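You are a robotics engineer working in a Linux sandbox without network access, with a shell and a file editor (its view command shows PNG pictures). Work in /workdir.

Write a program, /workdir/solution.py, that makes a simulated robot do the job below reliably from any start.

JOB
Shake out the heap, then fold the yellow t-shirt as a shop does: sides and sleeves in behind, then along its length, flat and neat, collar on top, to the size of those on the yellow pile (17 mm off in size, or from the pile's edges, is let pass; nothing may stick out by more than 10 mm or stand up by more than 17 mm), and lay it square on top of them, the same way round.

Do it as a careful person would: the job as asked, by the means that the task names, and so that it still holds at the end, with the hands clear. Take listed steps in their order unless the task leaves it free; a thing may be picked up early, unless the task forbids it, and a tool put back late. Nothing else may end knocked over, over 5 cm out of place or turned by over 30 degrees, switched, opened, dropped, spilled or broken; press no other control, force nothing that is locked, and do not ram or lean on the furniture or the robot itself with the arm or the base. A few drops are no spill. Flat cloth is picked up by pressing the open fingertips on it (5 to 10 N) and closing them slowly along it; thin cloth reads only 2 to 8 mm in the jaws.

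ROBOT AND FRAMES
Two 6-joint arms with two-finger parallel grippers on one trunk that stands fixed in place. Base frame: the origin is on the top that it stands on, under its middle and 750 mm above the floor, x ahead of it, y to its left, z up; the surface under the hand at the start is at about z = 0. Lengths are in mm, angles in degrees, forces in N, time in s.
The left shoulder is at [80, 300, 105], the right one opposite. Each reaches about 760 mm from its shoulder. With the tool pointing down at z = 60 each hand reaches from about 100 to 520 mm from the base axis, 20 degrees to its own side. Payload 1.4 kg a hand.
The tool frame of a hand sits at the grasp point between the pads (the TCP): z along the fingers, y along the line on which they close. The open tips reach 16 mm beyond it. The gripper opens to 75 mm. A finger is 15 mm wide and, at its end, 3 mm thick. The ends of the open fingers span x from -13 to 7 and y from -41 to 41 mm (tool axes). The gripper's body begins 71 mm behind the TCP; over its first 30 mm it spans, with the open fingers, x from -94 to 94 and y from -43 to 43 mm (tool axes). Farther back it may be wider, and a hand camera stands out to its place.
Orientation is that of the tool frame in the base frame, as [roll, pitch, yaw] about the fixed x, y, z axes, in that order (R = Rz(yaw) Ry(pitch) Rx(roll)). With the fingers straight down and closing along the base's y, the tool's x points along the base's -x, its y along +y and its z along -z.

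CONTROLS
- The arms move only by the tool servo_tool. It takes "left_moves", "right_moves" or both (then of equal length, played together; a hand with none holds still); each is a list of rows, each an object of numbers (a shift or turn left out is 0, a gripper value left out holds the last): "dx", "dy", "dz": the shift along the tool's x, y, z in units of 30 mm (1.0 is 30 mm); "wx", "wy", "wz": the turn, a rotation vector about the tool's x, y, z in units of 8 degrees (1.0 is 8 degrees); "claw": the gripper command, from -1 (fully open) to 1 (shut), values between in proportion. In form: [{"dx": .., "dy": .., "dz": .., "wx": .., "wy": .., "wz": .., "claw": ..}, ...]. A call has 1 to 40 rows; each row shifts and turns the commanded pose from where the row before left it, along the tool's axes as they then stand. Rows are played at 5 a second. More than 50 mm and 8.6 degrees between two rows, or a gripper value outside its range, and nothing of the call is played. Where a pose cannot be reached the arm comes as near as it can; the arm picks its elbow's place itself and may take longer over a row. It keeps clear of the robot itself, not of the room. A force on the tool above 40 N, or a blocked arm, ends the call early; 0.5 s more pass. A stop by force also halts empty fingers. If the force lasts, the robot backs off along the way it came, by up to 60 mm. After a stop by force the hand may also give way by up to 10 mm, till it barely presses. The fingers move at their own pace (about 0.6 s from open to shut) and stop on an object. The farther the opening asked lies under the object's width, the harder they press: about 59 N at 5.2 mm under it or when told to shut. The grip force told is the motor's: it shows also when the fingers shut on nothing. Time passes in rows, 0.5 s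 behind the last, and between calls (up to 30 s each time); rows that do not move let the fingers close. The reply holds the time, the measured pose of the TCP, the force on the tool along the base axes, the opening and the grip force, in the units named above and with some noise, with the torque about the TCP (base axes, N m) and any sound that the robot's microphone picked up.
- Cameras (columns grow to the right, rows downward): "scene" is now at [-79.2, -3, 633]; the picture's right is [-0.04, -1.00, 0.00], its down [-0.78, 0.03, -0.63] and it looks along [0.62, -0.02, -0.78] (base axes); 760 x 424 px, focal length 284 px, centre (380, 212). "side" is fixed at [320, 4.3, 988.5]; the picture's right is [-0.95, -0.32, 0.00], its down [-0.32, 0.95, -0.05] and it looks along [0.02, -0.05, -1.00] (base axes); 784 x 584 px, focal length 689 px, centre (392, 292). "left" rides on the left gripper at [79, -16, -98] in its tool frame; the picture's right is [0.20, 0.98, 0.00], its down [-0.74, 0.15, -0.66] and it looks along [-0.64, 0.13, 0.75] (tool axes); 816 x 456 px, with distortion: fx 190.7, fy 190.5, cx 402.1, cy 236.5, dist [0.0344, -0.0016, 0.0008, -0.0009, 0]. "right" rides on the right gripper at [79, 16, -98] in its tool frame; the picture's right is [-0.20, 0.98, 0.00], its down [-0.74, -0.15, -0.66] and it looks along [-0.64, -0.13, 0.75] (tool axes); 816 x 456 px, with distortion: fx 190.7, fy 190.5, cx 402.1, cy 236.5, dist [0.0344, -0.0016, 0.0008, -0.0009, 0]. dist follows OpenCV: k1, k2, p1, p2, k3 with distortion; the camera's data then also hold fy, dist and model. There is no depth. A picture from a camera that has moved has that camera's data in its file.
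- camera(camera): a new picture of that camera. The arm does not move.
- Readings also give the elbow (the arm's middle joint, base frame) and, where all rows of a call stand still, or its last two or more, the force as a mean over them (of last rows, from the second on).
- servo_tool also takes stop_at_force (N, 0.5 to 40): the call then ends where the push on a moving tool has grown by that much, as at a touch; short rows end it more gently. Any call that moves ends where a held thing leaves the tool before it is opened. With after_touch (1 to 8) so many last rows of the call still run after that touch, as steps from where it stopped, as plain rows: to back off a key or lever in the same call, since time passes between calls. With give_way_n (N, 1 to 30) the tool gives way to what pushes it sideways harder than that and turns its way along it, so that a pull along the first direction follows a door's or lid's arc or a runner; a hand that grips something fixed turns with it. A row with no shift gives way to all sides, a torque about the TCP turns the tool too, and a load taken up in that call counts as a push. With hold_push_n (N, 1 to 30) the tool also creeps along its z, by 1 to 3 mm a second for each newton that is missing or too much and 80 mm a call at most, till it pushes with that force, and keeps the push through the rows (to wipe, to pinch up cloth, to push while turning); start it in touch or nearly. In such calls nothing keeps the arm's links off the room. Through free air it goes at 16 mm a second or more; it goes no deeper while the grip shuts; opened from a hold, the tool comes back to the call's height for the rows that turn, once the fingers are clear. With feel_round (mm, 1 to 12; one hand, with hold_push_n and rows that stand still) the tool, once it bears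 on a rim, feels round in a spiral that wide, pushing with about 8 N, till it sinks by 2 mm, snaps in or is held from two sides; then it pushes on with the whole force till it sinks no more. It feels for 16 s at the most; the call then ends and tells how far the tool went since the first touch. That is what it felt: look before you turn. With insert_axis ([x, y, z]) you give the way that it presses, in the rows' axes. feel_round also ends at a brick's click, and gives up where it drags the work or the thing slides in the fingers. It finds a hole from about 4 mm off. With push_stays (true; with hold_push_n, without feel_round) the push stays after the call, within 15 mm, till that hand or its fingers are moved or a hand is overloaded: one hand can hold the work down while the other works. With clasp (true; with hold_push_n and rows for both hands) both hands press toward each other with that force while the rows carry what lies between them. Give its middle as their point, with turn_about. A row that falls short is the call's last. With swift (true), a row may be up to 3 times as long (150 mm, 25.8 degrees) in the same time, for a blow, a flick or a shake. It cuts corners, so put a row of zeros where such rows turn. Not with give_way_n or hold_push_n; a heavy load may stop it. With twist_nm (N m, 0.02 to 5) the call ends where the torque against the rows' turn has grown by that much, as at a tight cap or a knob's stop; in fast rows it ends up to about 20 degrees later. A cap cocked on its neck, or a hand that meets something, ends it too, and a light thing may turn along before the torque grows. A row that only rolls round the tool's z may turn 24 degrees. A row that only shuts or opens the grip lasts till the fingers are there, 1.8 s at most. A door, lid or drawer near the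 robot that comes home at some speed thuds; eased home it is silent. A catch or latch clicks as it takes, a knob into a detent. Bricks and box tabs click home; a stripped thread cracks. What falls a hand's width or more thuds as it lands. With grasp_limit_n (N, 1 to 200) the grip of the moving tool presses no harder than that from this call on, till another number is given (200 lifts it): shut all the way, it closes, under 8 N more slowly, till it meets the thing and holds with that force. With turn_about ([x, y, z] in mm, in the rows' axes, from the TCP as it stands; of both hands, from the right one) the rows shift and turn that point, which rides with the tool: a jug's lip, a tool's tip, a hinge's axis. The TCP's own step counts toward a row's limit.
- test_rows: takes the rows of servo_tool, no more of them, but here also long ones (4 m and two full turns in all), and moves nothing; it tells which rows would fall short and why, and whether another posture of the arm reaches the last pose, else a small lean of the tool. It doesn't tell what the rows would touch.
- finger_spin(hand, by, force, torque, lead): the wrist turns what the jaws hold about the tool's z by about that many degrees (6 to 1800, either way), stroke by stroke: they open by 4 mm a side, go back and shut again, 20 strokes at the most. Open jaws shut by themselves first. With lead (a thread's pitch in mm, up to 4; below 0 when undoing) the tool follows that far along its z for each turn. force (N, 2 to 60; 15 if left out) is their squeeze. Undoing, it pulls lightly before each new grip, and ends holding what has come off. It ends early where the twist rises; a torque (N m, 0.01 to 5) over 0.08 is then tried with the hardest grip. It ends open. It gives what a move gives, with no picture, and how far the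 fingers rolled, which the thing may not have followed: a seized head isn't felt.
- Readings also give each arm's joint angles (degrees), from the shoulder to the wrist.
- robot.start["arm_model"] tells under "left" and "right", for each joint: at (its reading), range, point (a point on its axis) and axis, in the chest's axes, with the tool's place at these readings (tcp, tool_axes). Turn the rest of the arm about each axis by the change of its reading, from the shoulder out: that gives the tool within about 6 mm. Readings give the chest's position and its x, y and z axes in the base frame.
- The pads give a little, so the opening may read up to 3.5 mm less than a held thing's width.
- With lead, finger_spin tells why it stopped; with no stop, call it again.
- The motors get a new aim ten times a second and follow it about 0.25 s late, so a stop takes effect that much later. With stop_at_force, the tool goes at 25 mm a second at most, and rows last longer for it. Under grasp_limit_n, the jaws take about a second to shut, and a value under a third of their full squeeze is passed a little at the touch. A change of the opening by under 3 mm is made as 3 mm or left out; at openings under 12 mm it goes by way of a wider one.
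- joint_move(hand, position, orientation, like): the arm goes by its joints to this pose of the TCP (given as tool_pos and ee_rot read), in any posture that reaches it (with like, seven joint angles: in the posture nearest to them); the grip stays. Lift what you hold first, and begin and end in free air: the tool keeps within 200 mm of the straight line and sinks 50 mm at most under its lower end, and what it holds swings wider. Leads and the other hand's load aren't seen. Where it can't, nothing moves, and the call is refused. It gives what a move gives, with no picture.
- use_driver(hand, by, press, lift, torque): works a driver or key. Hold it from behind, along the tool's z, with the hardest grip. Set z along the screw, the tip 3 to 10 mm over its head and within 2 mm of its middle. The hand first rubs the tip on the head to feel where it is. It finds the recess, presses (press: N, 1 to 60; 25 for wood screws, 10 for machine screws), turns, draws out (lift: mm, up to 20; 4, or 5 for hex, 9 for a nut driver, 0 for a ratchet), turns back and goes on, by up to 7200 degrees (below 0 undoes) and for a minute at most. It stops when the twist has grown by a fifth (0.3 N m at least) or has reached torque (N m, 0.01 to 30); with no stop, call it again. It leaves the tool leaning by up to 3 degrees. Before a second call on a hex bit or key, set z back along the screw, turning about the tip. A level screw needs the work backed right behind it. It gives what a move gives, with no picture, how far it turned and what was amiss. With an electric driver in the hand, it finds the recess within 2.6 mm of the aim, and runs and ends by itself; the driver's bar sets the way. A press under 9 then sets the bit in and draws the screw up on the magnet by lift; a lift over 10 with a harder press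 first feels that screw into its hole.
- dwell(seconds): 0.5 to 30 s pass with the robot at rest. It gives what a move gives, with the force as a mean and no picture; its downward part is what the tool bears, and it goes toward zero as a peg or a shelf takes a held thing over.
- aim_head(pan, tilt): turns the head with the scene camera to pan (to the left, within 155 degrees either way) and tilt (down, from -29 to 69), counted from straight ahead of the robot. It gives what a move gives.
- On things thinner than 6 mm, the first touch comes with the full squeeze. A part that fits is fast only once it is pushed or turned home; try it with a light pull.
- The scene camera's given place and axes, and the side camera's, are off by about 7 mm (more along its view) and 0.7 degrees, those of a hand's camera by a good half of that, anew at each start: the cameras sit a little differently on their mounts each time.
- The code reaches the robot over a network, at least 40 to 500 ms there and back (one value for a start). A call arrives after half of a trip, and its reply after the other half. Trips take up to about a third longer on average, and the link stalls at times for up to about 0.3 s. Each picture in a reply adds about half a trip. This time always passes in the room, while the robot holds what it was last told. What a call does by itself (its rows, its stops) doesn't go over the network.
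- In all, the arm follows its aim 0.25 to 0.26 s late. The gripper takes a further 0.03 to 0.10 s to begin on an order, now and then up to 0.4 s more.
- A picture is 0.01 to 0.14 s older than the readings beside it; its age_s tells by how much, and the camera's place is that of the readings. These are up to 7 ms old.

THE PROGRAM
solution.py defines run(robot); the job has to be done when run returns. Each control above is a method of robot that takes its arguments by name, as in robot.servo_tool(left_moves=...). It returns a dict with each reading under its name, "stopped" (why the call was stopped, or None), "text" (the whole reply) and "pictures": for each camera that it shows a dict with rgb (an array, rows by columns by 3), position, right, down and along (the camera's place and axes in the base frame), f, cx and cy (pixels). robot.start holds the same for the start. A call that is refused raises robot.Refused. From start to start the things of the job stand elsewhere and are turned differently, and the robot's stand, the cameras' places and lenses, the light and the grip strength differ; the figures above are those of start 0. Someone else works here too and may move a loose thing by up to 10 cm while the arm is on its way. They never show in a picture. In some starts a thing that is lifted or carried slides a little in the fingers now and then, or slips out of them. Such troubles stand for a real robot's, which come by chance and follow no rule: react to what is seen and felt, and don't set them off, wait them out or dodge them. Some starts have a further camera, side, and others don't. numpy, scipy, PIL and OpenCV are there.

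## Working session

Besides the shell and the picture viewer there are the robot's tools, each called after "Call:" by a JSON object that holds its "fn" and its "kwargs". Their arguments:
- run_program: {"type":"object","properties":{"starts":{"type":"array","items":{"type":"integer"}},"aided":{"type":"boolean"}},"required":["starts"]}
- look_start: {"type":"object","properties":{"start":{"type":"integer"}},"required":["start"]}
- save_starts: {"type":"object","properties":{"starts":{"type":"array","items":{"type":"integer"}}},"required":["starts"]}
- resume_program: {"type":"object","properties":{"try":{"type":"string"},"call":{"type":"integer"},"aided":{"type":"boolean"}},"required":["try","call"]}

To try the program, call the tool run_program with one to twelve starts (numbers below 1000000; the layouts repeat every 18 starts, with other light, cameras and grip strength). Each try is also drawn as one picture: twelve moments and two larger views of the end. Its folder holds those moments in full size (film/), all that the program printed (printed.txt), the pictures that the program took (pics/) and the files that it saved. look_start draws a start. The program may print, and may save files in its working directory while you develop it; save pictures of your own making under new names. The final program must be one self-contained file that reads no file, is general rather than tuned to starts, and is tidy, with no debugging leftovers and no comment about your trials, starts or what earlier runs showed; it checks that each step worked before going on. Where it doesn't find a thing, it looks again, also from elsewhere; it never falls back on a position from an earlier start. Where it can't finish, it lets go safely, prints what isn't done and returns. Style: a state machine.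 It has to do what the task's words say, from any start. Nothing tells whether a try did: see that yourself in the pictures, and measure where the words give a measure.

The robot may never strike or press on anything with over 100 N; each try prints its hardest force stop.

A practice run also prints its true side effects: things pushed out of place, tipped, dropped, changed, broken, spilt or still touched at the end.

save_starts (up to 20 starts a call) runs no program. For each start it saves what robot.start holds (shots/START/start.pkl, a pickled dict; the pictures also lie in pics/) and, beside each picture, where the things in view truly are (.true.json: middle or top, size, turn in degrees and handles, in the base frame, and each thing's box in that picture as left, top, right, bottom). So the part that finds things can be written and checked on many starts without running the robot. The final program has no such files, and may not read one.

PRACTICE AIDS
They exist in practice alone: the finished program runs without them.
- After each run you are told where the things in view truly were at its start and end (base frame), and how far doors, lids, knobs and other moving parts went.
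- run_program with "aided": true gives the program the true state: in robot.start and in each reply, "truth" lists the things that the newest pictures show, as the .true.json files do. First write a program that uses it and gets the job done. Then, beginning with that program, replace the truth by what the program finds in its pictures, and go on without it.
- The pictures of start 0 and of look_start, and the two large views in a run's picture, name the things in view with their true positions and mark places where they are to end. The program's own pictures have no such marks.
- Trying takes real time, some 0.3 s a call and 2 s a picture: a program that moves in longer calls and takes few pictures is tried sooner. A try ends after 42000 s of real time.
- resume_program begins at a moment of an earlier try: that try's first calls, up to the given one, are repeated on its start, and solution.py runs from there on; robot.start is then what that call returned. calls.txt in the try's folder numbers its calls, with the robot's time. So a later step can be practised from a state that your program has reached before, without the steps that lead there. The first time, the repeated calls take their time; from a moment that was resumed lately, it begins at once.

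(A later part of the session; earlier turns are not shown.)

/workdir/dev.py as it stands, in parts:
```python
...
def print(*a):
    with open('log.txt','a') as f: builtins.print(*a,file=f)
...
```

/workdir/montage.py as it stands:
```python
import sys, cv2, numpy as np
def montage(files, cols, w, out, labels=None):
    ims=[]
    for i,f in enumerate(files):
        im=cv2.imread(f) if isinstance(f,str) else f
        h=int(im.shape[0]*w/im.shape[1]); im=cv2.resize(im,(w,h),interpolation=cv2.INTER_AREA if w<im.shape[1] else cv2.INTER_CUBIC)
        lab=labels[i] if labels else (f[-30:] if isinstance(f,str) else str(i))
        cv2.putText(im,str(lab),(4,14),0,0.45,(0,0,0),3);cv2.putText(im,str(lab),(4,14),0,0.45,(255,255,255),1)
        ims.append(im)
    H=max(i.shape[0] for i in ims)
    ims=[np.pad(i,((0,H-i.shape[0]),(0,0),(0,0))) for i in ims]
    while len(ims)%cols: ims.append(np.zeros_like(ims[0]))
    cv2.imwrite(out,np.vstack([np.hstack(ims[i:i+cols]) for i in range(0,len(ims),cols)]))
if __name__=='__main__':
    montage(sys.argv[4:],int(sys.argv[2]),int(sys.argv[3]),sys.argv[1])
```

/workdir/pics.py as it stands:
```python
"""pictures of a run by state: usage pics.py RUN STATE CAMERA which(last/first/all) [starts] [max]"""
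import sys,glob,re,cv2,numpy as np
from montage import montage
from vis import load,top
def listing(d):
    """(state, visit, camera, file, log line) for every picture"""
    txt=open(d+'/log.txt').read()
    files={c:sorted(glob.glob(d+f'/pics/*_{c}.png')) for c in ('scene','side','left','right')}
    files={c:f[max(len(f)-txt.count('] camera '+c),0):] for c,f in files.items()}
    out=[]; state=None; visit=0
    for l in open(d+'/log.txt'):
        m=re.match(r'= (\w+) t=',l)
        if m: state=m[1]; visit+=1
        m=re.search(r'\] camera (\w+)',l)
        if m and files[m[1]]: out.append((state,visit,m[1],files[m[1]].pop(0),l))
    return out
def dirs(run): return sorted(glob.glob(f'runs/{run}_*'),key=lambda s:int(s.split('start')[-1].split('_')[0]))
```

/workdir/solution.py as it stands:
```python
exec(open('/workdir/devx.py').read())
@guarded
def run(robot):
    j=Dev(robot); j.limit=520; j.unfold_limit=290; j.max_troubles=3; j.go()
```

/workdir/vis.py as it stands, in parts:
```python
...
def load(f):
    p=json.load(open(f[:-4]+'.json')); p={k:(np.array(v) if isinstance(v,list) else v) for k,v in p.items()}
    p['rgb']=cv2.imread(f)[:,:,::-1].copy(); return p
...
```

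View /workdir/v/a.png

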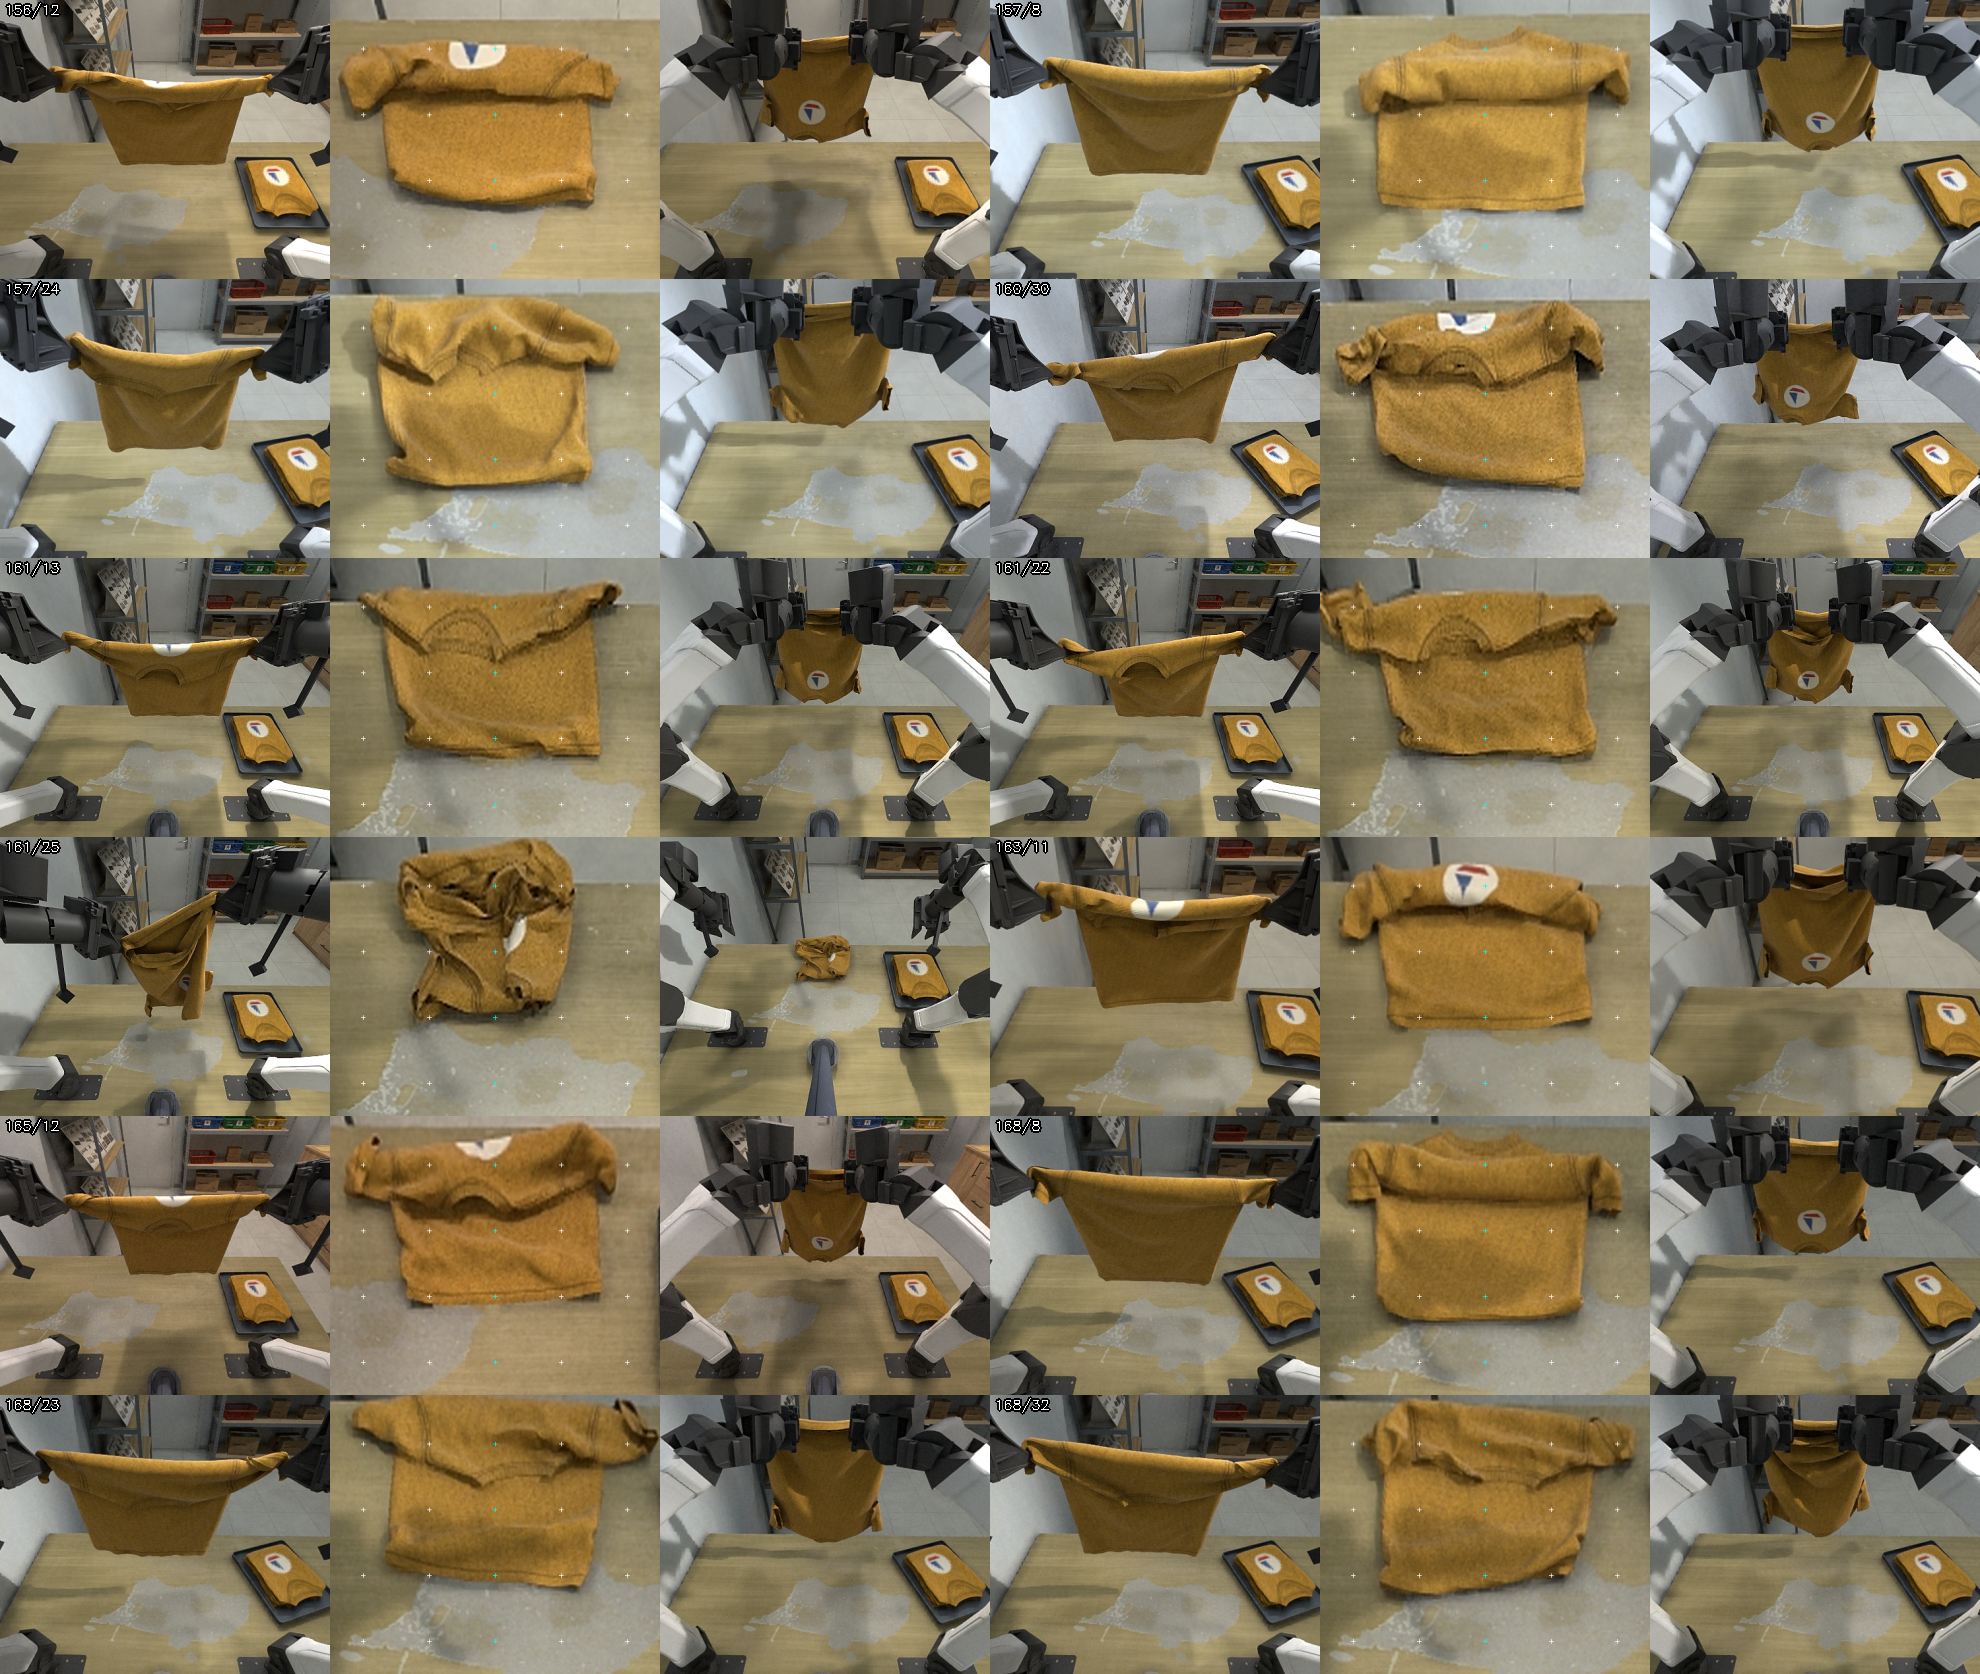

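```bash
cd /workdir && cat > /tmp/laystat.py <<'E'
import re,sys,glob,numpy as np
sys.path.insert(0,'/workdir')
from pics import dirs
for run in sys.argv[1:]:
  for d in dirs(run):
    txt=open(d+'/log.txt').read(); B=re.split(r'\n(?== \w+ t=)',txt)
    for i,b in enumerate(B):
        if not b.startswith('= lay_lower_edge'): continue
        prev=B[i-2]
        def info(b):
            ls=b.split('\n'); k=[j for j,l in enumerate(ls) if 'hang area' in l][-1]
            c=eval(re.search(r'(\[\[.*\]\]) n',ls[k-1])[1]); 
            mv=[l for l in ls[:k] if '| l' in l][-1]; L=eval(re.search(r'\| l\d+ (\[.*?\])',mv)[1]); R=eval(re.search(r'\| r\d+ (\[.*?\])',mv)[1])
            t=eval(re.search(r'mid (\[.*\])',ls[k])[1]); c=np.array(c); hz=(L[2]+R[2])/2; hx=(L[0]+R[0])/2
            low=c[np.argsort(c[:,2])[:2]]
            return f'est {t[1]} tilt {t[0]:3d} true {np.round(hz-low[:,2])} dx {np.round(low[:,0]-hx)}'
        nb=B[i+1]; c=re.search(r'(\[\[.*\]\]) n',nb)
        print(d[-3:],info(prev),'|',info(b),'|',c[1] if c else '')
E
python /tmp/laystat.py 061 055; sed -n '/= lay_lower_edge/,/= trade/p' runs/061_start156/log.txt | head -30 | cut -c1-260
```

```text
156 est 246 tilt  -2 true [280. 254.] dx [46. 30.] | est 237 tilt   0 true [288. 272.] dx [56. 42.] | [[277,-158,2],[322,140,8],[437,208,1],[459,-182,1]]
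157 est 268 tilt  -6 true [288. 268.] dx [27. 26.] | est 260 tilt   0 true [294. 278.] dx [40. 26.] | [[262,-147,2],[270,156,2],[430,159,33],[451,-207,1]]
157 est 269 tilt  -6 true [306. 266.] dx [39. 23.] | est 248 tilt  -4 true [302. 287.] dx [51. 45.] | [[288,170,1],[267,-135,5],[444,-166,2],[460,162,26]]
159 est 272 tilt   0 true [272. 272.] dx [37. 47.] | est 268 tilt   0 true [292. 285.] dx [56. 48.] | [[293,146,4],[295,-148,2],[444,-154,5],[422,232,2]]
160 est 256 tilt   6 true [284. 252.] dx [24. 36.] | est 230 tilt   0 true [286. 270.] dx [63. 41.] | [[273,-146,3],[320,129,1],[417,204,11],[442,-167,10]]
161 est 236 tilt   0 true [250. 248.] dx [14. 29.] | est 224 tilt   0 true [272. 260.] dx [49. 36.] | [[274,-169,2],[300,123,2],[540,203,-74],[511,-161,2]]
161 est 265 tilt   6 true [298. 268.] dx [31. 30.] | est 230 tilt   0 true [296. 290.] dx [64. 62.] | [[280,-173,2],[297,125,2],[473,235,36],[458,-192,25]]
161 est 334 tilt  28 true [341. 312.] dx [25.  9.] | est 347 tilt   8 true [366. 270.] dx [12. 53.] | [[438,-109,35],[449,122,33],[286,104,13],[391,-110,1]]
162 est 293 tilt -10 true [310. 281.] dx [38. 62.] | est 213 tilt -40 true [302. 285.] dx [64. 56.] | [[287,-68,1],[301,121,2],[431,113,36],[443,-154,10]]
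162 est 269 tilt  -2 true [266. 264.] dx [6. 6.] | est 256 tilt   2 true [284. 271.] dx [26. 32.] | [[286,154,2],[288,-162,4],[470,-209,7],[462,181,18]]
163 est 208 tilt  -2 true [238. 220.] dx [37. 36.] | est 236 tilt  -4 true [246. 236.] dx [-2. 16.] | [[293,-160,2],[293,143,2],[427,224,1],[462,-164,1]]
164 est 224 tilt  -6 true [240. 230.] dx [-2. 38.] | est 227 tilt  -2 true [264. 240.] dx [41.  2.] | [[283,-152,2],[280,114,20],[468,207,16],[478,-189,1]]
165 est 238 tilt   2 true [274. 258.] dx [42. 36.] | est 223 tilt  -2 true [279. 276.] dx [48. 52.] | [[295,-158,9],[293,129,3],[434,201,23],[458,-172,12]]
167 est 234 tilt  10 true [256. 194.] dx [18. 46.] | est 263 tilt   4 true [269. 227.] dx [ 4. 34.] | [[302,-133,2],[336,134,2],[431,153,13],[444,-234,13]]
168 est 261 tilt  -2 true [276. 266.] dx [20. -2.] | est 235 tilt   4 true [280. 279.] dx [26. 49.] | [[283,-156,2],[278,142,2],[446,203,1],[428,-201,7]]
168 est 230 tilt   0 true [252. 248.] dx [26. 21.] | est 216 tilt   0 true [268. 256.] dx [49. 51.] | [[309,161,2],[282,-134,2],[478,-244,26],[514,194,14]]
168 est 234 tilt  -4 true [262. 241.] dx [16.  7.] | est 211 tilt   0 true [270. 257.] dx [44. 38.] | [[281,153,2],[292,-129,5],[454,-216,23],[443,144,22]]
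144 est 267 tilt   0 true [285. 278.] dx [ 8. 20.] | est 242 tilt   2 true [297. 290.] dx [38. 50.] | [[282,-148,8],[291,135,2],[404,191,1],[382,-198,8]]
145 est 242 tilt  -2 true [246. 240.] dx [14. 11.] | est 258 tilt   2 true [260. 251.] dx [16. 14.] | [[301,-133,6],[316,155,11],[407,181,7],[393,-198,4]]
146 est 244 tilt -16 true [284. 219.] dx [31. 22.] | est 262 tilt   6 true [278. 242.] dx [ 6. 25.] | [[300,-148,11],[315,154,6],[410,152,3],[422,-210,1]]
147 est 277 tilt  -4 true [301. 277.] dx [42. 18.] | est 255 tilt  -2 true [300. 288.] dx [52. 70.] | [[302,145,2],[284,-148,8],[429,-219,3],[407,168,22]]
148 est 235 tilt   6 true [268. 136.] dx [ 59. -11.] | est 242 tilt  -4 true [278. 149.] dx [ 62. -34.] | [[375,-31,9],[375,-179,2],[305,-115,1],[416,156,17]]
148 est 403 tilt -10 true [435. 328.] dx [48. 34.] | est 397 tilt -12 true [410. 342.] dx [52. 63.] | [[329,105,2],[441,-87,4],[388,-103,27],[416,190,6]]
148 est 283 tilt   2 true [292. 272.] dx [46. 36.] | est 256 tilt   2 true [297. 284.] dx [74. 63.] | [[316,-159,2],[298,144,2],[389,191,14],[400,-220,16]]
149 est 226 tilt   4 true [238. 233.] dx [16. 32.] | est 245 tilt  -6 true [260. 234.] dx [12. 14.] | [[321,-136,3],[310,165,9],[396,213,1],[401,-155,3]]
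150 est 246 tilt   0 true [260. 254.] dx [26. 20.] | est 231 tilt  -2 true [278. 260.] dx [49. 44.] | [[273,-131,5],[300,138,5],[391,220,11],[388,-139,14]]
151 est 308 tilt  -8 true [317. 273.] dx [14. 16.] | est 346 tilt  -2 true [308. 300.] dx [ 5. -1.] | [[374,-145,2],[380,167,2],[412,144,27],[425,-192,20]]
151 est 222 tilt  -4 true [238. 210.] dx [26.  9.] | est 268 tilt   0 true [250. 238.] dx [  7. -10.] | [[344,-142,2],[336,173,6],[396,210,1],[413,-178,1]]
152 est 318 tilt -18 true [343. 274.] dx [2. 6.] | est 313 tilt   2 true [330. 304.] dx [20. 54.] | [[281,-146,2],[315,114,2],[376,170,7],[419,-218,2]]
153 est 241 tilt  -2 true [242. 224.] dx [39. 35.] | est 265 tilt  -6 true [258. 236.] dx [31. 17.] | [[323,-141,2],[307,165,9],[452,222,1],[412,-154,1]]
154 est 232 tilt   0 true [264. 258.] dx [38. 36.] | est 230 tilt   0 true [287. 272.] dx [53. 51.] | [[310,136,1],[304,-161,2],[401,-189,1],[381,175,2]]
155 est 255 tilt   2 true [274. 248.] dx [28. 20.] | est 260 tilt   0 true [282. 260.] dx [34. 24.] | [[297,-179,2],[312,135,10],[407,177,1],[399,-195,3]]
= lay_lower_edge t=138.2 #77
 #78 [2141s t=140.6]    | l7 [254,198,468] e[-1,-3,1] a[68,-35,-27] F[1,1,0] g3.4/50 | r7 [255,-201,453] e[0,0,0] a[65,33,27] F[1,-1,0] g6.8/4
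 #79 [2143s t=] camera scene  [[297,-177,189],[310,130,173],[270,204,445],[263,-195,449]] n[286,49,398] open 0.17 top 480.0
=   hang area 67k print 0 at None depths [237, 240, 240, 234, 234, 240] half 214 tilt/dep/w/over/mid [0, 237, 276, 3, -16]
 #80 [2204s t=146.3]    | l22 [331,321,230] e[1,1,0] a[26,2,4] F[3,2,3] g40.3/0 | r22 [332,-322,231] e[2,-2,1] a[26,-2,-4] F[1,0,0] g39.4/0
= take_hem t=146.3 #80
 #81 [2205s t=147.6] aim_head  
 #82 [2206s t=] camera scene  [[277,-158,2],[322,140,8],[437,208,1],[459,-182,1]] n[460,65,7] open 0.55 top 43.0
 #83 [2208s t=151.6]    | l14 [303,137,54] e[1,0,4] a[0,0,-95] F[1,-1,1] g34.4/0 | r14 [278,-144,54] e[1,-1,4] a[0,0,85] F[0,0,2] g33.5/0
 #84 [2209s t=] camera left 
 #85 [2210s t=] camera right 
    match left [300, 147] offset [-2, -9] level 3 moved 3
    match right [274, -137] offset [-2, -4] level 2 moved 5
 #86 [2225s t=153.8]    | l5 [300,138,19] e[1,0,9] a[0,0,-95] F[0,0,6] g34.4/0 | r5 [274,-141,18] e[2,1,8] a[0,0,85] F[1,1,5] g33.5/0
    match left [300, 147] offset [-2, -9] level 1 moved 0
    match right [274, -137] offset [-2, -3] level -0 moved 2
 #87 [2249s t=155.5]    | l3 [306,137,19] e[8,-2,11] a[0,0,-95] F[2,-1,6] g4.0/50 | r3 [280,-141,18] e[9,2,10] a[0,0,85] F[1,1,6] g2.5/50
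=   hem half 143
 #88 [2298s t=159.0]    | l14 [420,146,486] e[0,-1,-4] a[82,0,-90] F[-3,2,-6] g3.6/50 | r14 [420,-145,488] e[0,2,-2] a[82,0,90] F[-2,-2,-5] g2.3/50
 #89 [2317s t=160.5]    | l4 [420,144,483] e[0,-3,-7] a[82,0,-90] F[-1,1,-3] g3.6/50 | r4 [420,-145,487] e[0,2,-3] a[82,0,90] F[0,-1,-2] g2.3/50
 #90 [2328s t=161.8] aim_head  
 #91 [2330s t=] camera scene  [[433,-162,485],[446,137,474],[429,176,202],[424,-151,160]] n[449,62,121] open 0.14 top 490.0
=   hang area 80k print 6237 at [41, 260] depths [303, 324, 339, 351, 333, 336] half 147 tilt/dep/w/over/mid [2, 342, 234, 119, -17]
= choose_regrip t=161.8 #91
= trade t=161.8 #91
```

```bash
cd /workdir && for n in 159 162; do sed -n '/= turn_over/,/= park_tray/p' runs/061_start$n/log.txt | cut -c1-420; done; echo; sed -n '/= fold_length/,/= park_tray/p' runs/061_start157/log.txt | cut -c1-300; echo; sed -n '/= sight_pile/,$p' runs/061_start167/log.txt | cut -c1-260 | head -24; echo;  sed -n '/= stack t/,/across/p' runs/061_start164/log.txt | cut -c1-420
```

```text
= turn_over t=252.3 #134
 #135 [3457s t=258.0]    | l40 [456,118,184] e[126,-202,-46] a[26,2,4] F[-5,2,-2] g1.6/54 | r40 [193,99,180] e[-137,419,-50] a[26,-2,-4] F[3,5,1] g1.9/53
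   >> left hand out of reach,approached as far as the arm can: row 22 (row 22: the arm would meet the other arm; short by 15.0 mm and 1.0 degrees)
 #136 [3468s t=259.1]    | l2 [472,195,208] e[142,-125,-22] a[26,2,4] F[4,-2,1] g39.7/0 | r2 [237,102,200] e[-93,422,-30] a[26,-2,-4] F[-3,-4,-3] g40.0/0
= TROUBLE Trouble a move ended short of its goal | line ['move', 'play']
 #137 [3478s t=260.6]    | l3 [471,197,273] e[-1,2,0] a[34,-8,-15] F[6,0,5] g29.8/0 | r3 [237,101,265] e[0,-1,0] a[13,32,60] F[-3,-7,-5] g30.1/0
 #138 [3479s t=262.3]    | l5 [330,321,231] e[0,1,1] a[26,2,4] F[2,0,2] g29.8/0
 #139 [3481s t=265.0]    | r10 [332,-320,228] e[2,0,-2] a[26,-2,-4] F[3,-2,3] g30.1/0
= park_tray t=265.0 #139
= turn_over t=288.7 #158
 #159 [3642s t=294.4]    | l40 [460,120,186] e[130,-200,-44] a[26,2,4] F[-6,2,-3] g2.0/59 | r40 [191,100,183] e[-139,420,-47] a[26,-2,-4] F[4,5,3] g1.9/58
   >> left hand out of reach,approached as far as the arm can: row 22 (row 22: the arm would meet the other arm; short by 16.0 mm and 1.0 degrees)
 #160 [3653s t=295.4]    | l2 [476,199,210] e[146,-121,-20] a[26,2,4] F[-4,0,-2] g40.1/0 | r2 [234,103,202] e[-96,423,-28] a[26,-2,-4] F[1,0,1] g39.8/0
= TROUBLE Trouble a move ended short of its goal | line ['move', 'play']
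 #161 [3666s t=296.9]    | l3 [476,199,274] e[0,0,0] a[35,-7,-15] F[-5,2,-6] g30.1/0 | r3 [236,104,265] e[2,1,-2] a[13,33,60] F[-3,-6,-5] g29.8/0
 #162 [3667s t=298.6]    | l5 [328,316,235] e[-2,-4,5] a[26,2,4] F[3,0,3] g30.1/0
 #163 [3668s t=301.3]    | r10 [327,-322,229] e[-3,-2,-1] a[26,-2,-4] F[-2,0,-2] g29.8/0
= park_tray t=301.3 #163

= fold_length t=162.2 #83
 #84 [2331s t=] camera side  [[127,-54,22],[136,22,19],[486,8,24],[468,-12,13]] n[543,-18,2] open 0.54 top 39.0
 #85 [2331s t=] camera scene  [[127,-54,22],[136,22,19],[486,8,24],[468,-12,13]] n[543,-18,2] open 0.54 top 39.0
=   strip [445, 91, -1] [119, -7] [[84, -89], [92, -91], [95, -98], [98, -107]]
 #86 [2335s t=167.5]    | l19 [128,41,55] e[0,-1,1] a[-11,-32,-109] F[0,0,1] g36.4/0 | r19 [131,-69,50] e[-1,0,0] a[-8,37,107] F[-1,0,0] g36.4/0
 #87 [2336s t=] camera left 
 #88 [2336s t=] camera right 
    match left [129, 56] offset [-4, -10] level 5 moved 4
    match right [128, -76] offset [-3, 22] level 0 moved 16
=   retry no clear way for the arm
 #89 [2340s t=172.9]    | l20 [329,318,228] e[-1,-2,-2] a[26,2,4] F[-3,-1,-2] g30.6/0 | r20 [330,-320,229] e[0,0,-1] a[26,-2,-4] F[-3,2,-4] g29.5/0
= TROUBLE Blocked no clear way for the arm | line ['take', 'pinch', 'sight', 'press', 'move']
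 #90 [2340s t=174.1]    | l3 [330,319,294] e[0,-1,-1] a[34,2,4] F[-2,-1,-4] g30.6/0 | r3 [331,-320,293] e[1,0,-2] a[34,-2,-4] F[-1,1,-3] g29.5/0
 #91 [2341s t=175.2]    | l2 [330,319,231] e[0,-1,1] a[26,2,4] F[0,0,2] g30.6/0
 #92 [2342s t=176.2]    | r2 [331,-320,231] e[1,0,1] a[26,-2,-4] F[1,-1,3] g29.5/0
= park_tray t=176.2 #92

= sight_pile t=347.1 #165
 #166 [4063s t=348.5]    | l1 [269,318,399] e[-1,-2,-1] a[62,6,5] F[-1,0,0] g22.1/0 | r1 [271,-320,396] e[1,0,-4] a[62,-6,-5] F[-1,0,-1] g16.3/0
 #167 [4064s t=349.8] aim_head  
 #168 [4065s t=] camera scene  [[502,-65,10],[491,16,6],[412,-59,9],[430,-75,11]] n[486,-22,2] open 0.27 top 35.0
 #169 [4067s t=353.8]    | r14 [426,-306,281] e[-1,0,-1] a[29,14,-87] F[-1,0,-1] g19.3/0
 #170 [4068s t=] camera right 
 #171 [4072s t=359.8]    | l23 [416,-195,107] e[2,-1,0] a[12,-42,-91] F[3,-4,1] g60.1/0 | r23 [435,-318,95] e[0,0,-2] a[9,21,94] F[1,0,1] g58.3/0
 #172 [4073s t=] camera left 
 #173 [4073s t=] camera right 
= TROUBLE Trouble the cloth is no longer where it was seen | line ['sight', 'match', 'match']
 #174 [4075s t=362.5]    | l3 [416,-196,168] e[2,-2,-3] a[16,-48,-91] F[-4,6,-3] g30.1/0 | r3 [434,-317,161] e[-2,0,-1] a[9,21,94] F[-4,0,-2] g30.4/0
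 #175 [4077s t=365.7]    | l12 [332,319,230] e[2,-1,0] a[26,2,4] F[-2,-1,-3] g30.1/0
 #176 [4079s t=369.0]    | r12 [329,-319,229] e[-1,1,-1] a[26,-2,-4] F[0,1,0] g30.4/0
= sight_pile t=369.0 #176
 #177 [4080s t=370.9]    | l5 [271,319,399] e[1,-1,-1] a[62,6,5] F[-1,-1,-4] g30.1/0 | r5 [270,-321,398] e[0,-1,-2] a[62,-6,-5] F[0,1,-1] g30.4/0
 #178 [4081s t=] camera scene  [[502,-65,10],[491,16,6],[412,-59,9],[430,-75,11]] n[486,-22,2] open 0.27 top 35.0
 #179 [4083s t=374.9]    | r14 [427,-305,280] e[0,0,-3] a[29,14,-88] F[2,0,1] g21.4/0
 #180 [4084s t=] camera right 
 #181 [4088s t=380.8]    | l23 [417,-196,107] e[3,-2,1] a[12,-42,-91] F[3,-5,2] g60.3/0 | r23 [435,-318,97] e[0,0,0] a[9,20,94] F[6,-1,1] g60.4/0
 #182 [4089s t=] camera left 
 #183 [4089s t=] camera right 
= TROUBLE Trouble the cloth is no longer where it was seen | line ['sight', 'match', 'match']
 #184 [4090s t=383.3]    | l3 [415,-194,168] e[1,0,-3] a[16,-48,-91] F[4,-4,1] g30.3/0 | r3 [433,-316,161] e[-2,2,-1] a[9,20,94] F[-6,0,-3] g30.4/0
 #185 [4093s t=386.5]    | l12 [332,320,229] e[2,0,-1] a[26,2,4] F[-2,-2,-3] g30.3/0

= stack t=269.9 #152
 #153 [3238s t=271.3] aim_head  
 #154 [3238s t=] camera scene  [[483,9,5],[485,61,11],[416,79,11],[432,-29,9]] n[473,39,4] open 0.26 top 35.0
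=   fold end [-105, 66]
=   fold end [-104, -68]
 #155 [3241s t=274.9]    | l14 [284,74,60] e[0,1,1] a[30,-40,-97] F[0,-2,2] g64.5/0 | r14 [295,-68,66] e[0,-1,1] a[28,25,101] F[0,1,0] g63.1/0
 #156 [3241s t=] camera left 
 #157 [3242s t=] camera right 
    match left [282, 65] offset [0, 16] level -4 moved 9
    match right [295, -67] offset [-4, 10] level 2 moved 11
 #158 [3245s t=276.8]    | l4 [283,81,25] e[1,-1,4] a[30,-40,-97] F[-1,1,4] g64.5/0 | r4 [291,-57,31] e[1,0,4] a[28,25,101] F[-2,-3,7] g63.1/0
 #159 [3248s t=277.6]    | l1 [284,78,26] e[1,-3,8] a[30,-40,-97] F[-7,8,10] g64.5/0 | r1 [291,-57,31] e[1,0,8] a[28,25,101] F[-1,-2,5] g63.1/0
    match left [282, 65] offset [2, 12] level -7 moved 5
    match right [295, -67] offset [-4, 15] level -2 moved 4
 #160 [3251s t=278.5]    | l1 [281,83,35] e[-1,1,-2] a[30,-40,-97] F[-4,1,-1] g64.5/0 | r1 [291,-58,41] e[0,-1,-2] a[28,25,101] F[-2,-3,-2] g63.1/0
 #161 [3255s t=280.1]   stopped in row 4 (left hand): the force on the tool passed its limit at 40 N (the readings are from after the stop); the commanded pose is now the measured one | l4 [283,78,26] e[-1,1,8] a[30,-40,-97] F[0,1,1] g64.5/0 | r4 [289,-53,32] e[-1,-1,8] a[28,25,101] F[1,0,0] g63.1/0
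   >> stopped in row 4 (left hand): the force on the tool passed its limit at 40 N (the readings are from after the stop); the commanded pose is now the measured one
=   retry a move ended short of its goal
 #162 [3314s t=288.7]    | l16 [331,320,229] e[1,0,-1] a[26,2,4] F[-2,0,-4] g30.4/0 | r16 [329,-320,226] e[-1,0,-4] a[26,-2,-4] F[-2,1,-3] g30.1/0
 #163 [3315s t=] camera scene  [[483,9,5],[485,61,11],[416,79,11],[432,-29,10]] n[473,39,4] open 0.26 top 34.0
=   fold end [-105, 65]
=   fold end [-103, -68]
 #164 [3317s t=292.9]    | l14 [282,68,57] e[0,2,2] a[29,-41,-98] F[1,0,1] g64.5/0 | r14 [294,-66,63] e[-1,1,2] a[29,24,101] F[0,0,0] g64.2/0
 #165 [3318s t=] camera left 
 #166 [3318s t=] camera right 
    match left [282, 66] offset [2, 10] level -7 moved 11
    match right [294, -67] offset [-3, 14] level -2 moved 14
 #167 [3319s t=294.7]    | l4 [285,74,25] e[1,-2,8] a[29,-41,-98] F[-2,3,5] g64.2/0 | r4 [292,-52,31] e[0,2,8] a[29,24,101] F[-2,-1,8] g64.0/0
    match left [282, 66] offset [2, 10] level -7 moved 0
    match right [294, -67] offset [-4, 15] level -2 moved 2
 #168 [3346s t=297.3]    | l7 [300,74,18] e[2,-5,4] a[29,-41,-98] F[-1,1,2] g6.6/38 | r7 [308,-50,24] e[2,4,5] a[29,24,101] F[-1,0,1] g6.2/53
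=   across [65, -70]
```

```bash
cd /workdir && cat dry3.py; cat /tmp/r4.py; cat dry2.py; cat fake.py
```

```text
exec(open('/tmp/r4.py').read().split("if __name__=='__main__':\n for")[0])
g=globals()
def J():
    j=job(); prep(j); j.pile_size=np.array([227,187.]); return j
for half,tilt,dep in ((240,0,215),(225,4,260),(150,0,420),(165,30,390),(165,-30,330),(220,0,340),(220,20,400),(190,-24,300)):
    j=J(); j.arms.move([j.abreast(400,half,490)]); j.half_span=half; j.drape=D(tilt=tilt); j.look_at_hanging=lambda h:D(tilt=0,middle=-2*tilt,depth=dep)
    show(f'lay {half} {tilt} {dep}',j,j.lay_lower_edge)
j=J(); j.arms.gap=dict(left=0.,right=0.); j.arms.move([j.along_hem(420,146,490,82)]); j.half_span=146; show('turn',j,j.turn_over)
for fr in (Frame((313,-90),80),Frame((300,-100),90),Frame((313,-70),65),Frame((330,0),0),Frame((345,30),20),Frame((330,-30),-20),Frame((122,0),0)):
    j=J(); sp=j.spots(fr,{h:(0,SIDE[h]*142,-90*SIDE[h]) for h in HANDS},34.)
    j.take=lambda f:j.pinch(sp,None); j.half_span=142; j.look_at_hanging=lambda h:D(depths=lambda:[0],print_depth=lambda:None)
    show(f'take {I(fr.origin)} {fr.heading} {[I(s.att) for s in sp.values()]}',j,j.take_hem)
for o in ((372,0,188),(390,10,175),(350,-10,180)):
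    j=J(); j.shirt=Frame(o[:2],o[2]); g['Folded']=lambda sc,f,h:D(frame=f); show('flatten',j,j.flatten)
    j.pile=Frame((392,-225),1); j.find_pile=lambda:(None,D(frame=j.pile,shape=D(marks=np.array([[45,0]]))))
    j.arms.move([j.rest(high=True)]); show('sight',j,j.sight_pile)
    g['lying']=lambda *a:D(edge=lambda ax,sg,*k:[88*sg if ax else -108])
    j.take=lambda f,*a:j.pinch(f(None),None)
    show('stack',j,j.stack); show('above',j,lambda:(j.look_from_above(),j.arms.move([j.rest(high=True)])))
for pile,place in (((392,-225),None),((392,-225),(330,-60)),((310,-395),None),((310,-395),(330,-230)),((392,-225),(200,-200)),((392,-225),(380,0))):
    j=J(); j.pile=Frame(pile)
    def ly(*a):
        if place is None: raise Trouble()
        return D(core=lambda:np.array(place,float))
    g['lying']=ly; show(f'clear {pile} {place}',j,j.clear_pile)
exec(open('/workdir/dry2.py').read().split("if __name__")[0])
import fake
class Floor(Fake):
    floor=14.
    def rd(s):
        d=super().rd()
        for h in s.p:
            f=s.floor[h] if isinstance(s.floor,dict) else s.floor
            d[h+'_tool_pos'][2]=max(d[h+'_tool_pos'][2],f)
        return d
Fake=Floor
def prep(j):
    j.side=lambda:None; j.peek=lambda *a:None; j.look=lambda *a:None; j.picture=lambda *a:None; j.match=lambda *a:0
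    pr=j.press
    def press(spots):
        j.robot.floor={h:spots[h].touch if h in spots else 0 for h in HANDS}; g=pr(spots); j.robot.floor=0; return g
    j.press=press
    mv=j.arms.move
    def move(legs,**k): mv(legs,**k); notes.append(str([I(j.arms.att[h]) for h in HANDS]).replace(' ',''))
    if VERB: j.arms.move=move
VERB=0
if __name__=='__main__':
 for hx,hy,off in ((120,12,((3,-20),(0,-10))),(120,0,((0,0),(0,0))),(112,-10,((-12,-8),(-10,8))),(135,0,((5,10),(5,-10)))):
    j=job(); prep(j); j.pile=Frame((392,-225),1); j.pile_size=np.array([227,187.]); j.shirt=Frame((hx,hy),1)
    j.offset={h:np.array(o,float) for h,o in zip(HANDS,off)}
    globals()['Spread']=lambda sc,f,h:D(frame=f,length=430,half=88,shape=D(edge=lambda ax,sg,*k:[82*sg if ax else 0]))
    def take(f,*a):
        sp=f(None); j.pinch(sp,None); return sp
    j.take=take; j.shoulder_corner=lambda h,f,g:np.array([358,92*SIDE[h]])
    show('len',j,j.fold_length)
    j.find_pile=lambda:(None,D(frame=j.pile,shape=D(marks=np.array([[45,0]]))))
    j.offset={h:np.array(o,float) for h,o in zip(HANDS,off)}
    show('sight',j,j.sight_pile)
    j.shirt=Frame((hx+272,5),181)
    g=globals(); g['Folded']=lambda sc,f,h:D(frame=f); g['lying']=lambda *a:D(edge=lambda ax,sg,*k:[88*sg if ax else -108])
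    j.take=lambda f,*a:j.pinch(f(None),None)
    show('stack',j,j.stack)
 j=job(); prep(j); j.arms.gap=dict(left=0.,right=0.); j.arms.move([j.along_hem(420,146,490,82)]); j.half_span=146; show('spread',j,j.spread)
import sys,os; sys.path.insert(0,'/workdir')
from fake import Fake
os.makedirs('/tmp/f_start0',exist_ok=True); os.chdir('/tmp/f_start0'); open('log.txt','w')
exec(open('/workdir/devx.py').read())
plan=Arms.plan; notes=[]
def plan2(s,legs,start=None):
    out=plan(s,legs,start)
    if out[2]>0.45:
        o=f'STRAIN {out[2]:.2f}'
        for h,t in out[0].items():
            fr=tool_frame(t[:,3:5],t[:,5]); sl,B=solve_arm(h,t[:,:3],fr); st=s.strain(h,t[:,:3],fr); k=st.argmax()
            if st[k]>0.4: o+=f' [{h} {k}/{len(t)} {I(t[k,:6])} slack {sl[k]:.0f} body {body_gap(h,B)[k]:.0f}]'
        notes.append(o)
    return out
Arms.plan=plan2
class D:
    def __init__(s,**k): s.__dict__.update(k)
    def tip(s,*a): return s.t
    def extent(s,a): return s.t[1],0
def job():
    r=Fake((396,297,113),(398,-297,119),40); j=Job(r); j.pile=Frame((310,-395)); j.pile_size=np.array([224,186.])
    j.edges=[(direction(a),o) for a,o in ((0,555),(90,425),(180,200),(-90,900))]; j.arms.walls=j.edges[1:3]
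    j.match=lambda *a:None; j.look_at_shirt=lambda *a:None; j.arms.move([j.rest()]); return j
def show(name,j,f):
    t=j.arms.reading['t']
    try: f()
    except Trouble as e: notes.append('TROUBLE '+str(e))
    print(name,f"{j.arms.reading['t']-t:.1f}s",*notes); notes.clear()
def tip_take(j,dx=0,dy=0):
    def take(f):
        h=OTHER[j.holder]; side=SIDE[j.holder]
        j.pinch(j.spots(j.work,{h:(282+dx,side*(14+dy),side*51)},42.),None)
    return take
if __name__=='__main__':
  for L in (200,260,320,420,520):
    for v in (0,):
        j=job(); j.holder='left'; j.holds_end=True; j.arms.move([Leg({'left':Goal(np.array([300,50,30.]),attitude(-40),0.)},free=True)])
        j.look_at_hanging=lambda h:D(t=(v,550-L)); j.take=tip_take(j,20,30); show(f'hang {L} {v}',j,j.hang)
        if L>220:
            j.tauten=lambda *a:j.arms.move([j.abreast(400,230,490)]) or 230; show('  stretch',j,j.stretch); show('  trade',j,j.trade); show('  stretch',j,j.stretch)
  for half,tilt,dep in ((240,0,215),(225,4,260),(150,0,420),(165,30,390),(165,-30,330),(220,0,340),(220,20,400),(190,-24,300)):
    j=job(); j.arms.move([j.abreast(400,half,490)]); j.half_span=half; j.drape=D(tilt=tilt); j.look_at_hanging=lambda h:D(tilt=0,middle=-2*tilt,depth=dep)
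    show(f'lay {half} {tilt} {dep}',j,j.lay_lower_edge)
  j=job(); j.arms.gap=dict(left=0.,right=0.); j.arms.move([j.along_hem(420,146,490,82)]); j.half_span=146; show('turn',j,j.turn_over)
  for fr in (Frame((303,-30),78),Frame((285,-30),90),Frame((303,-30),65),Frame((285,0),0),Frame((285,30),20),Frame((115,0),0)):
    j=job(); sp=j.spots(fr,{h:(0,SIDE[h]*142,-90*SIDE[h]) for h in HANDS},34.)
    j.take=lambda f:j.pinch(sp,None); j.half_span=142; j.look_at_hanging=lambda h:D(depths=lambda:[0],print_depth=lambda:None)
    show(f'take {I(fr.origin)} {fr.heading} {[I(s.att) for s in sp.values()]}',j,j.take_hem)
    j.holder='left'; j.look_at_hanging=lambda h:D(t=(0,100)); j.take=tip_take(j); show('  trade',j,j.trade)
"""dry run of solution.py: kinematics only"""
import sys,numpy as np
from scipy.spatial.transform import Rotation as R_
class Fake:
    class Refused(Exception): pass
    def __init__(s,l=(232,203,85),r=(230,-202,85),gap=4,truth=None):
        s.p={'left':np.array(l,float),'right':np.array(r,float)}; s.R={h:R_.from_euler('xyz',[180,0,180],degrees=True).as_matrix() for h in s.p}; s.g={h:gap for h in s.p}; s.t=0; s.truth=truth; s.start=s.rd()
    def rd(s):
        d=dict(t=round(s.t,1),stopped=None,text='',pictures={},truth=s.truth)
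        for h in s.p: d.update({h+'_tool_pos':s.p[h].tolist(),h+'_ee_rot':R_.from_matrix(s.R[h]).as_euler('xyz',degrees=True).tolist(),h+'_finger_gap':round(s.g[h],1),h+'_grip_force':0,h+'_wrist_force':[0,0,0]})
        return d
    def servo_tool(s,**k):
        for h in s.p:
            for row in k.get(h+'_moves',[]):
                d=np.array([row[x] for x in('dx','dy','dz')])*30; w=np.array([row[x] for x in('wx','wy','wz')])*8
                m=3 if k.get('swift') else 1
                assert np.linalg.norm(d)<=50*m and np.linalg.norm(w)<=8.6*m,(d,w)
                s.p[h]=s.p[h]+s.R[h]@d; s.R[h]=s.R[h]@R_.from_rotvec(w,degrees=True).as_matrix(); s.g[h]=max(4,(1-row['claw'])*37.5)
        s.t+=0.5+0.2*max(len(k.get(h+'_moves',[])) for h in s.p); return s.rd()
    def __getattr__(s,n): return lambda **k: s.rd()
if __name__=='__main__':
    import os; os.makedirs('/tmp/f_start0',exist_ok=True); os.chdir('/tmp/f_start0'); open('log.txt','w')
    ns={}; exec(open('/workdir/solution.py').read(),ns)
    try: ns['run'](Fake(*eval(sys.argv[1]) if len(sys.argv)>1 else ()))
    finally: print(open('log.txt').read())
```

```bash
cd /workdir && ls shots | head -30; ls shots/0 shots/0/* | head -20; cat shots/0/pics/000_scene.true.json 2>/dev/null | python -c "
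import json,sys
d=json.load(sys.stdin)
for t in (d if isinstance(d,list) else d.get('things',d)): print(t)
" | cut -c1-1500; cat runs/061_start164/printed.txt; tail -5 runs/061_start164/calls.txt | cut -c1-300
```

```text
0
1
10
100097
1003
11
12
13
14
15
16
17
18
19
2
20
200108
2011
21
22
23
24
25
26
27
28
29
3
30
300119
shots/0/start.pkl

shots/0:
pics
start.pkl

shots/0/pics:
000_left.json
000_left.png
000_left.true.json
000_right.json
000_right.png
000_right.true.json
000_scene.json
000_scene.png
000_scene.true.json
000_side.json
000_side.png
000_side.true.json
{'name': 'yellow t-shirt', 'centre': [381.0, 74.0, 33.0], 'corners': [[281.0, 60.0, 38.0], [436.0, -22.0, 3.0], [488.0, 85.0, 2.0], [403.0, 170.0, 3.0]], 'top_z': 106.0, 'own_corners': [[393.0, 96.0, 1.0], [394.0, 44.0, 2.0], [430.0, -3.0, 1.0], [323.0, 112.0, 1.0]], 'lies_open': 0.18, 'neck': [388.0, 49.0, 69.0], 'box': [310, 192, 379, 251]}
{'name': 'folded yellow t-shirt', 'centre': [365.0, -352.0, 35.0], 'size': [189.0, 229.0, 21.0], 'yaw': 111.0, 'tilt': 0, 'foot_top_z': [25.0, 46.0], 'box': [457, 182, 540, 258]}
{'name': 'folded yellow t-shirt', 'centre': [362.0, -348.0, 14.0], 'size': [189.0, 229.0, 21.0], 'yaw': 109.0, 'tilt': 0, 'foot_top_z': [2.0, 26.0], 'box': [454, 201, 535, 262]}
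{'name': 'stock tray', 'centre': [364.0, -349.0, 11.0], 'size': [230.0, 280.0, 22.0], 'yaw': 110.0, 'tilt': 0, 'foot_top_z': [0.0, 22.0], 'box': [439, 177, 540, 283]}
check_stack: the shirt does not lie square on the pile
199 361.9 s servo_tool
200 363.7 s servo_tool
201 365.8 s servo_tool
202 367.1 s aim_head
203 367.3 s camera
```

```bash
cd /workdir && cat > seqv.py <<'E'
"""seqv.py RUN starts: side pictures of the folding, from above"""
import sys; from pics import *
ims=[];lab=[]
for d in dirs(sys.argv[1]):
    n=d.split('start')[-1]
    if len(sys.argv)>2 and n not in sys.argv[2].split(','): continue
    A=listing(d); row=[]
    f=lambda st,c:[e[3] for e in A if e[0]==st and e[2]==c]
    cam='side' if f('check_spread','side') else 'scene'
    for st,k,z in (('check_spread',-1,4),('fold_length',0,10),('fold_length',-1,10),('flatten',0,18),('check_folded',0,18)):
        p=f(st,cam)
        row.append(top(load(p[k]),(90,590),(-250,250),z,1.0) if p else np.zeros((500,500,3),np.uint8)); lab.append(n+' '+st)
    ims+=row
montage([np.clip(i*1.2,0,255).astype(np.uint8) for i in ims],5,400,'v/a.png',lab)
E
python seqv.py 061 163,164,167,157
```

```text
(no output)
```

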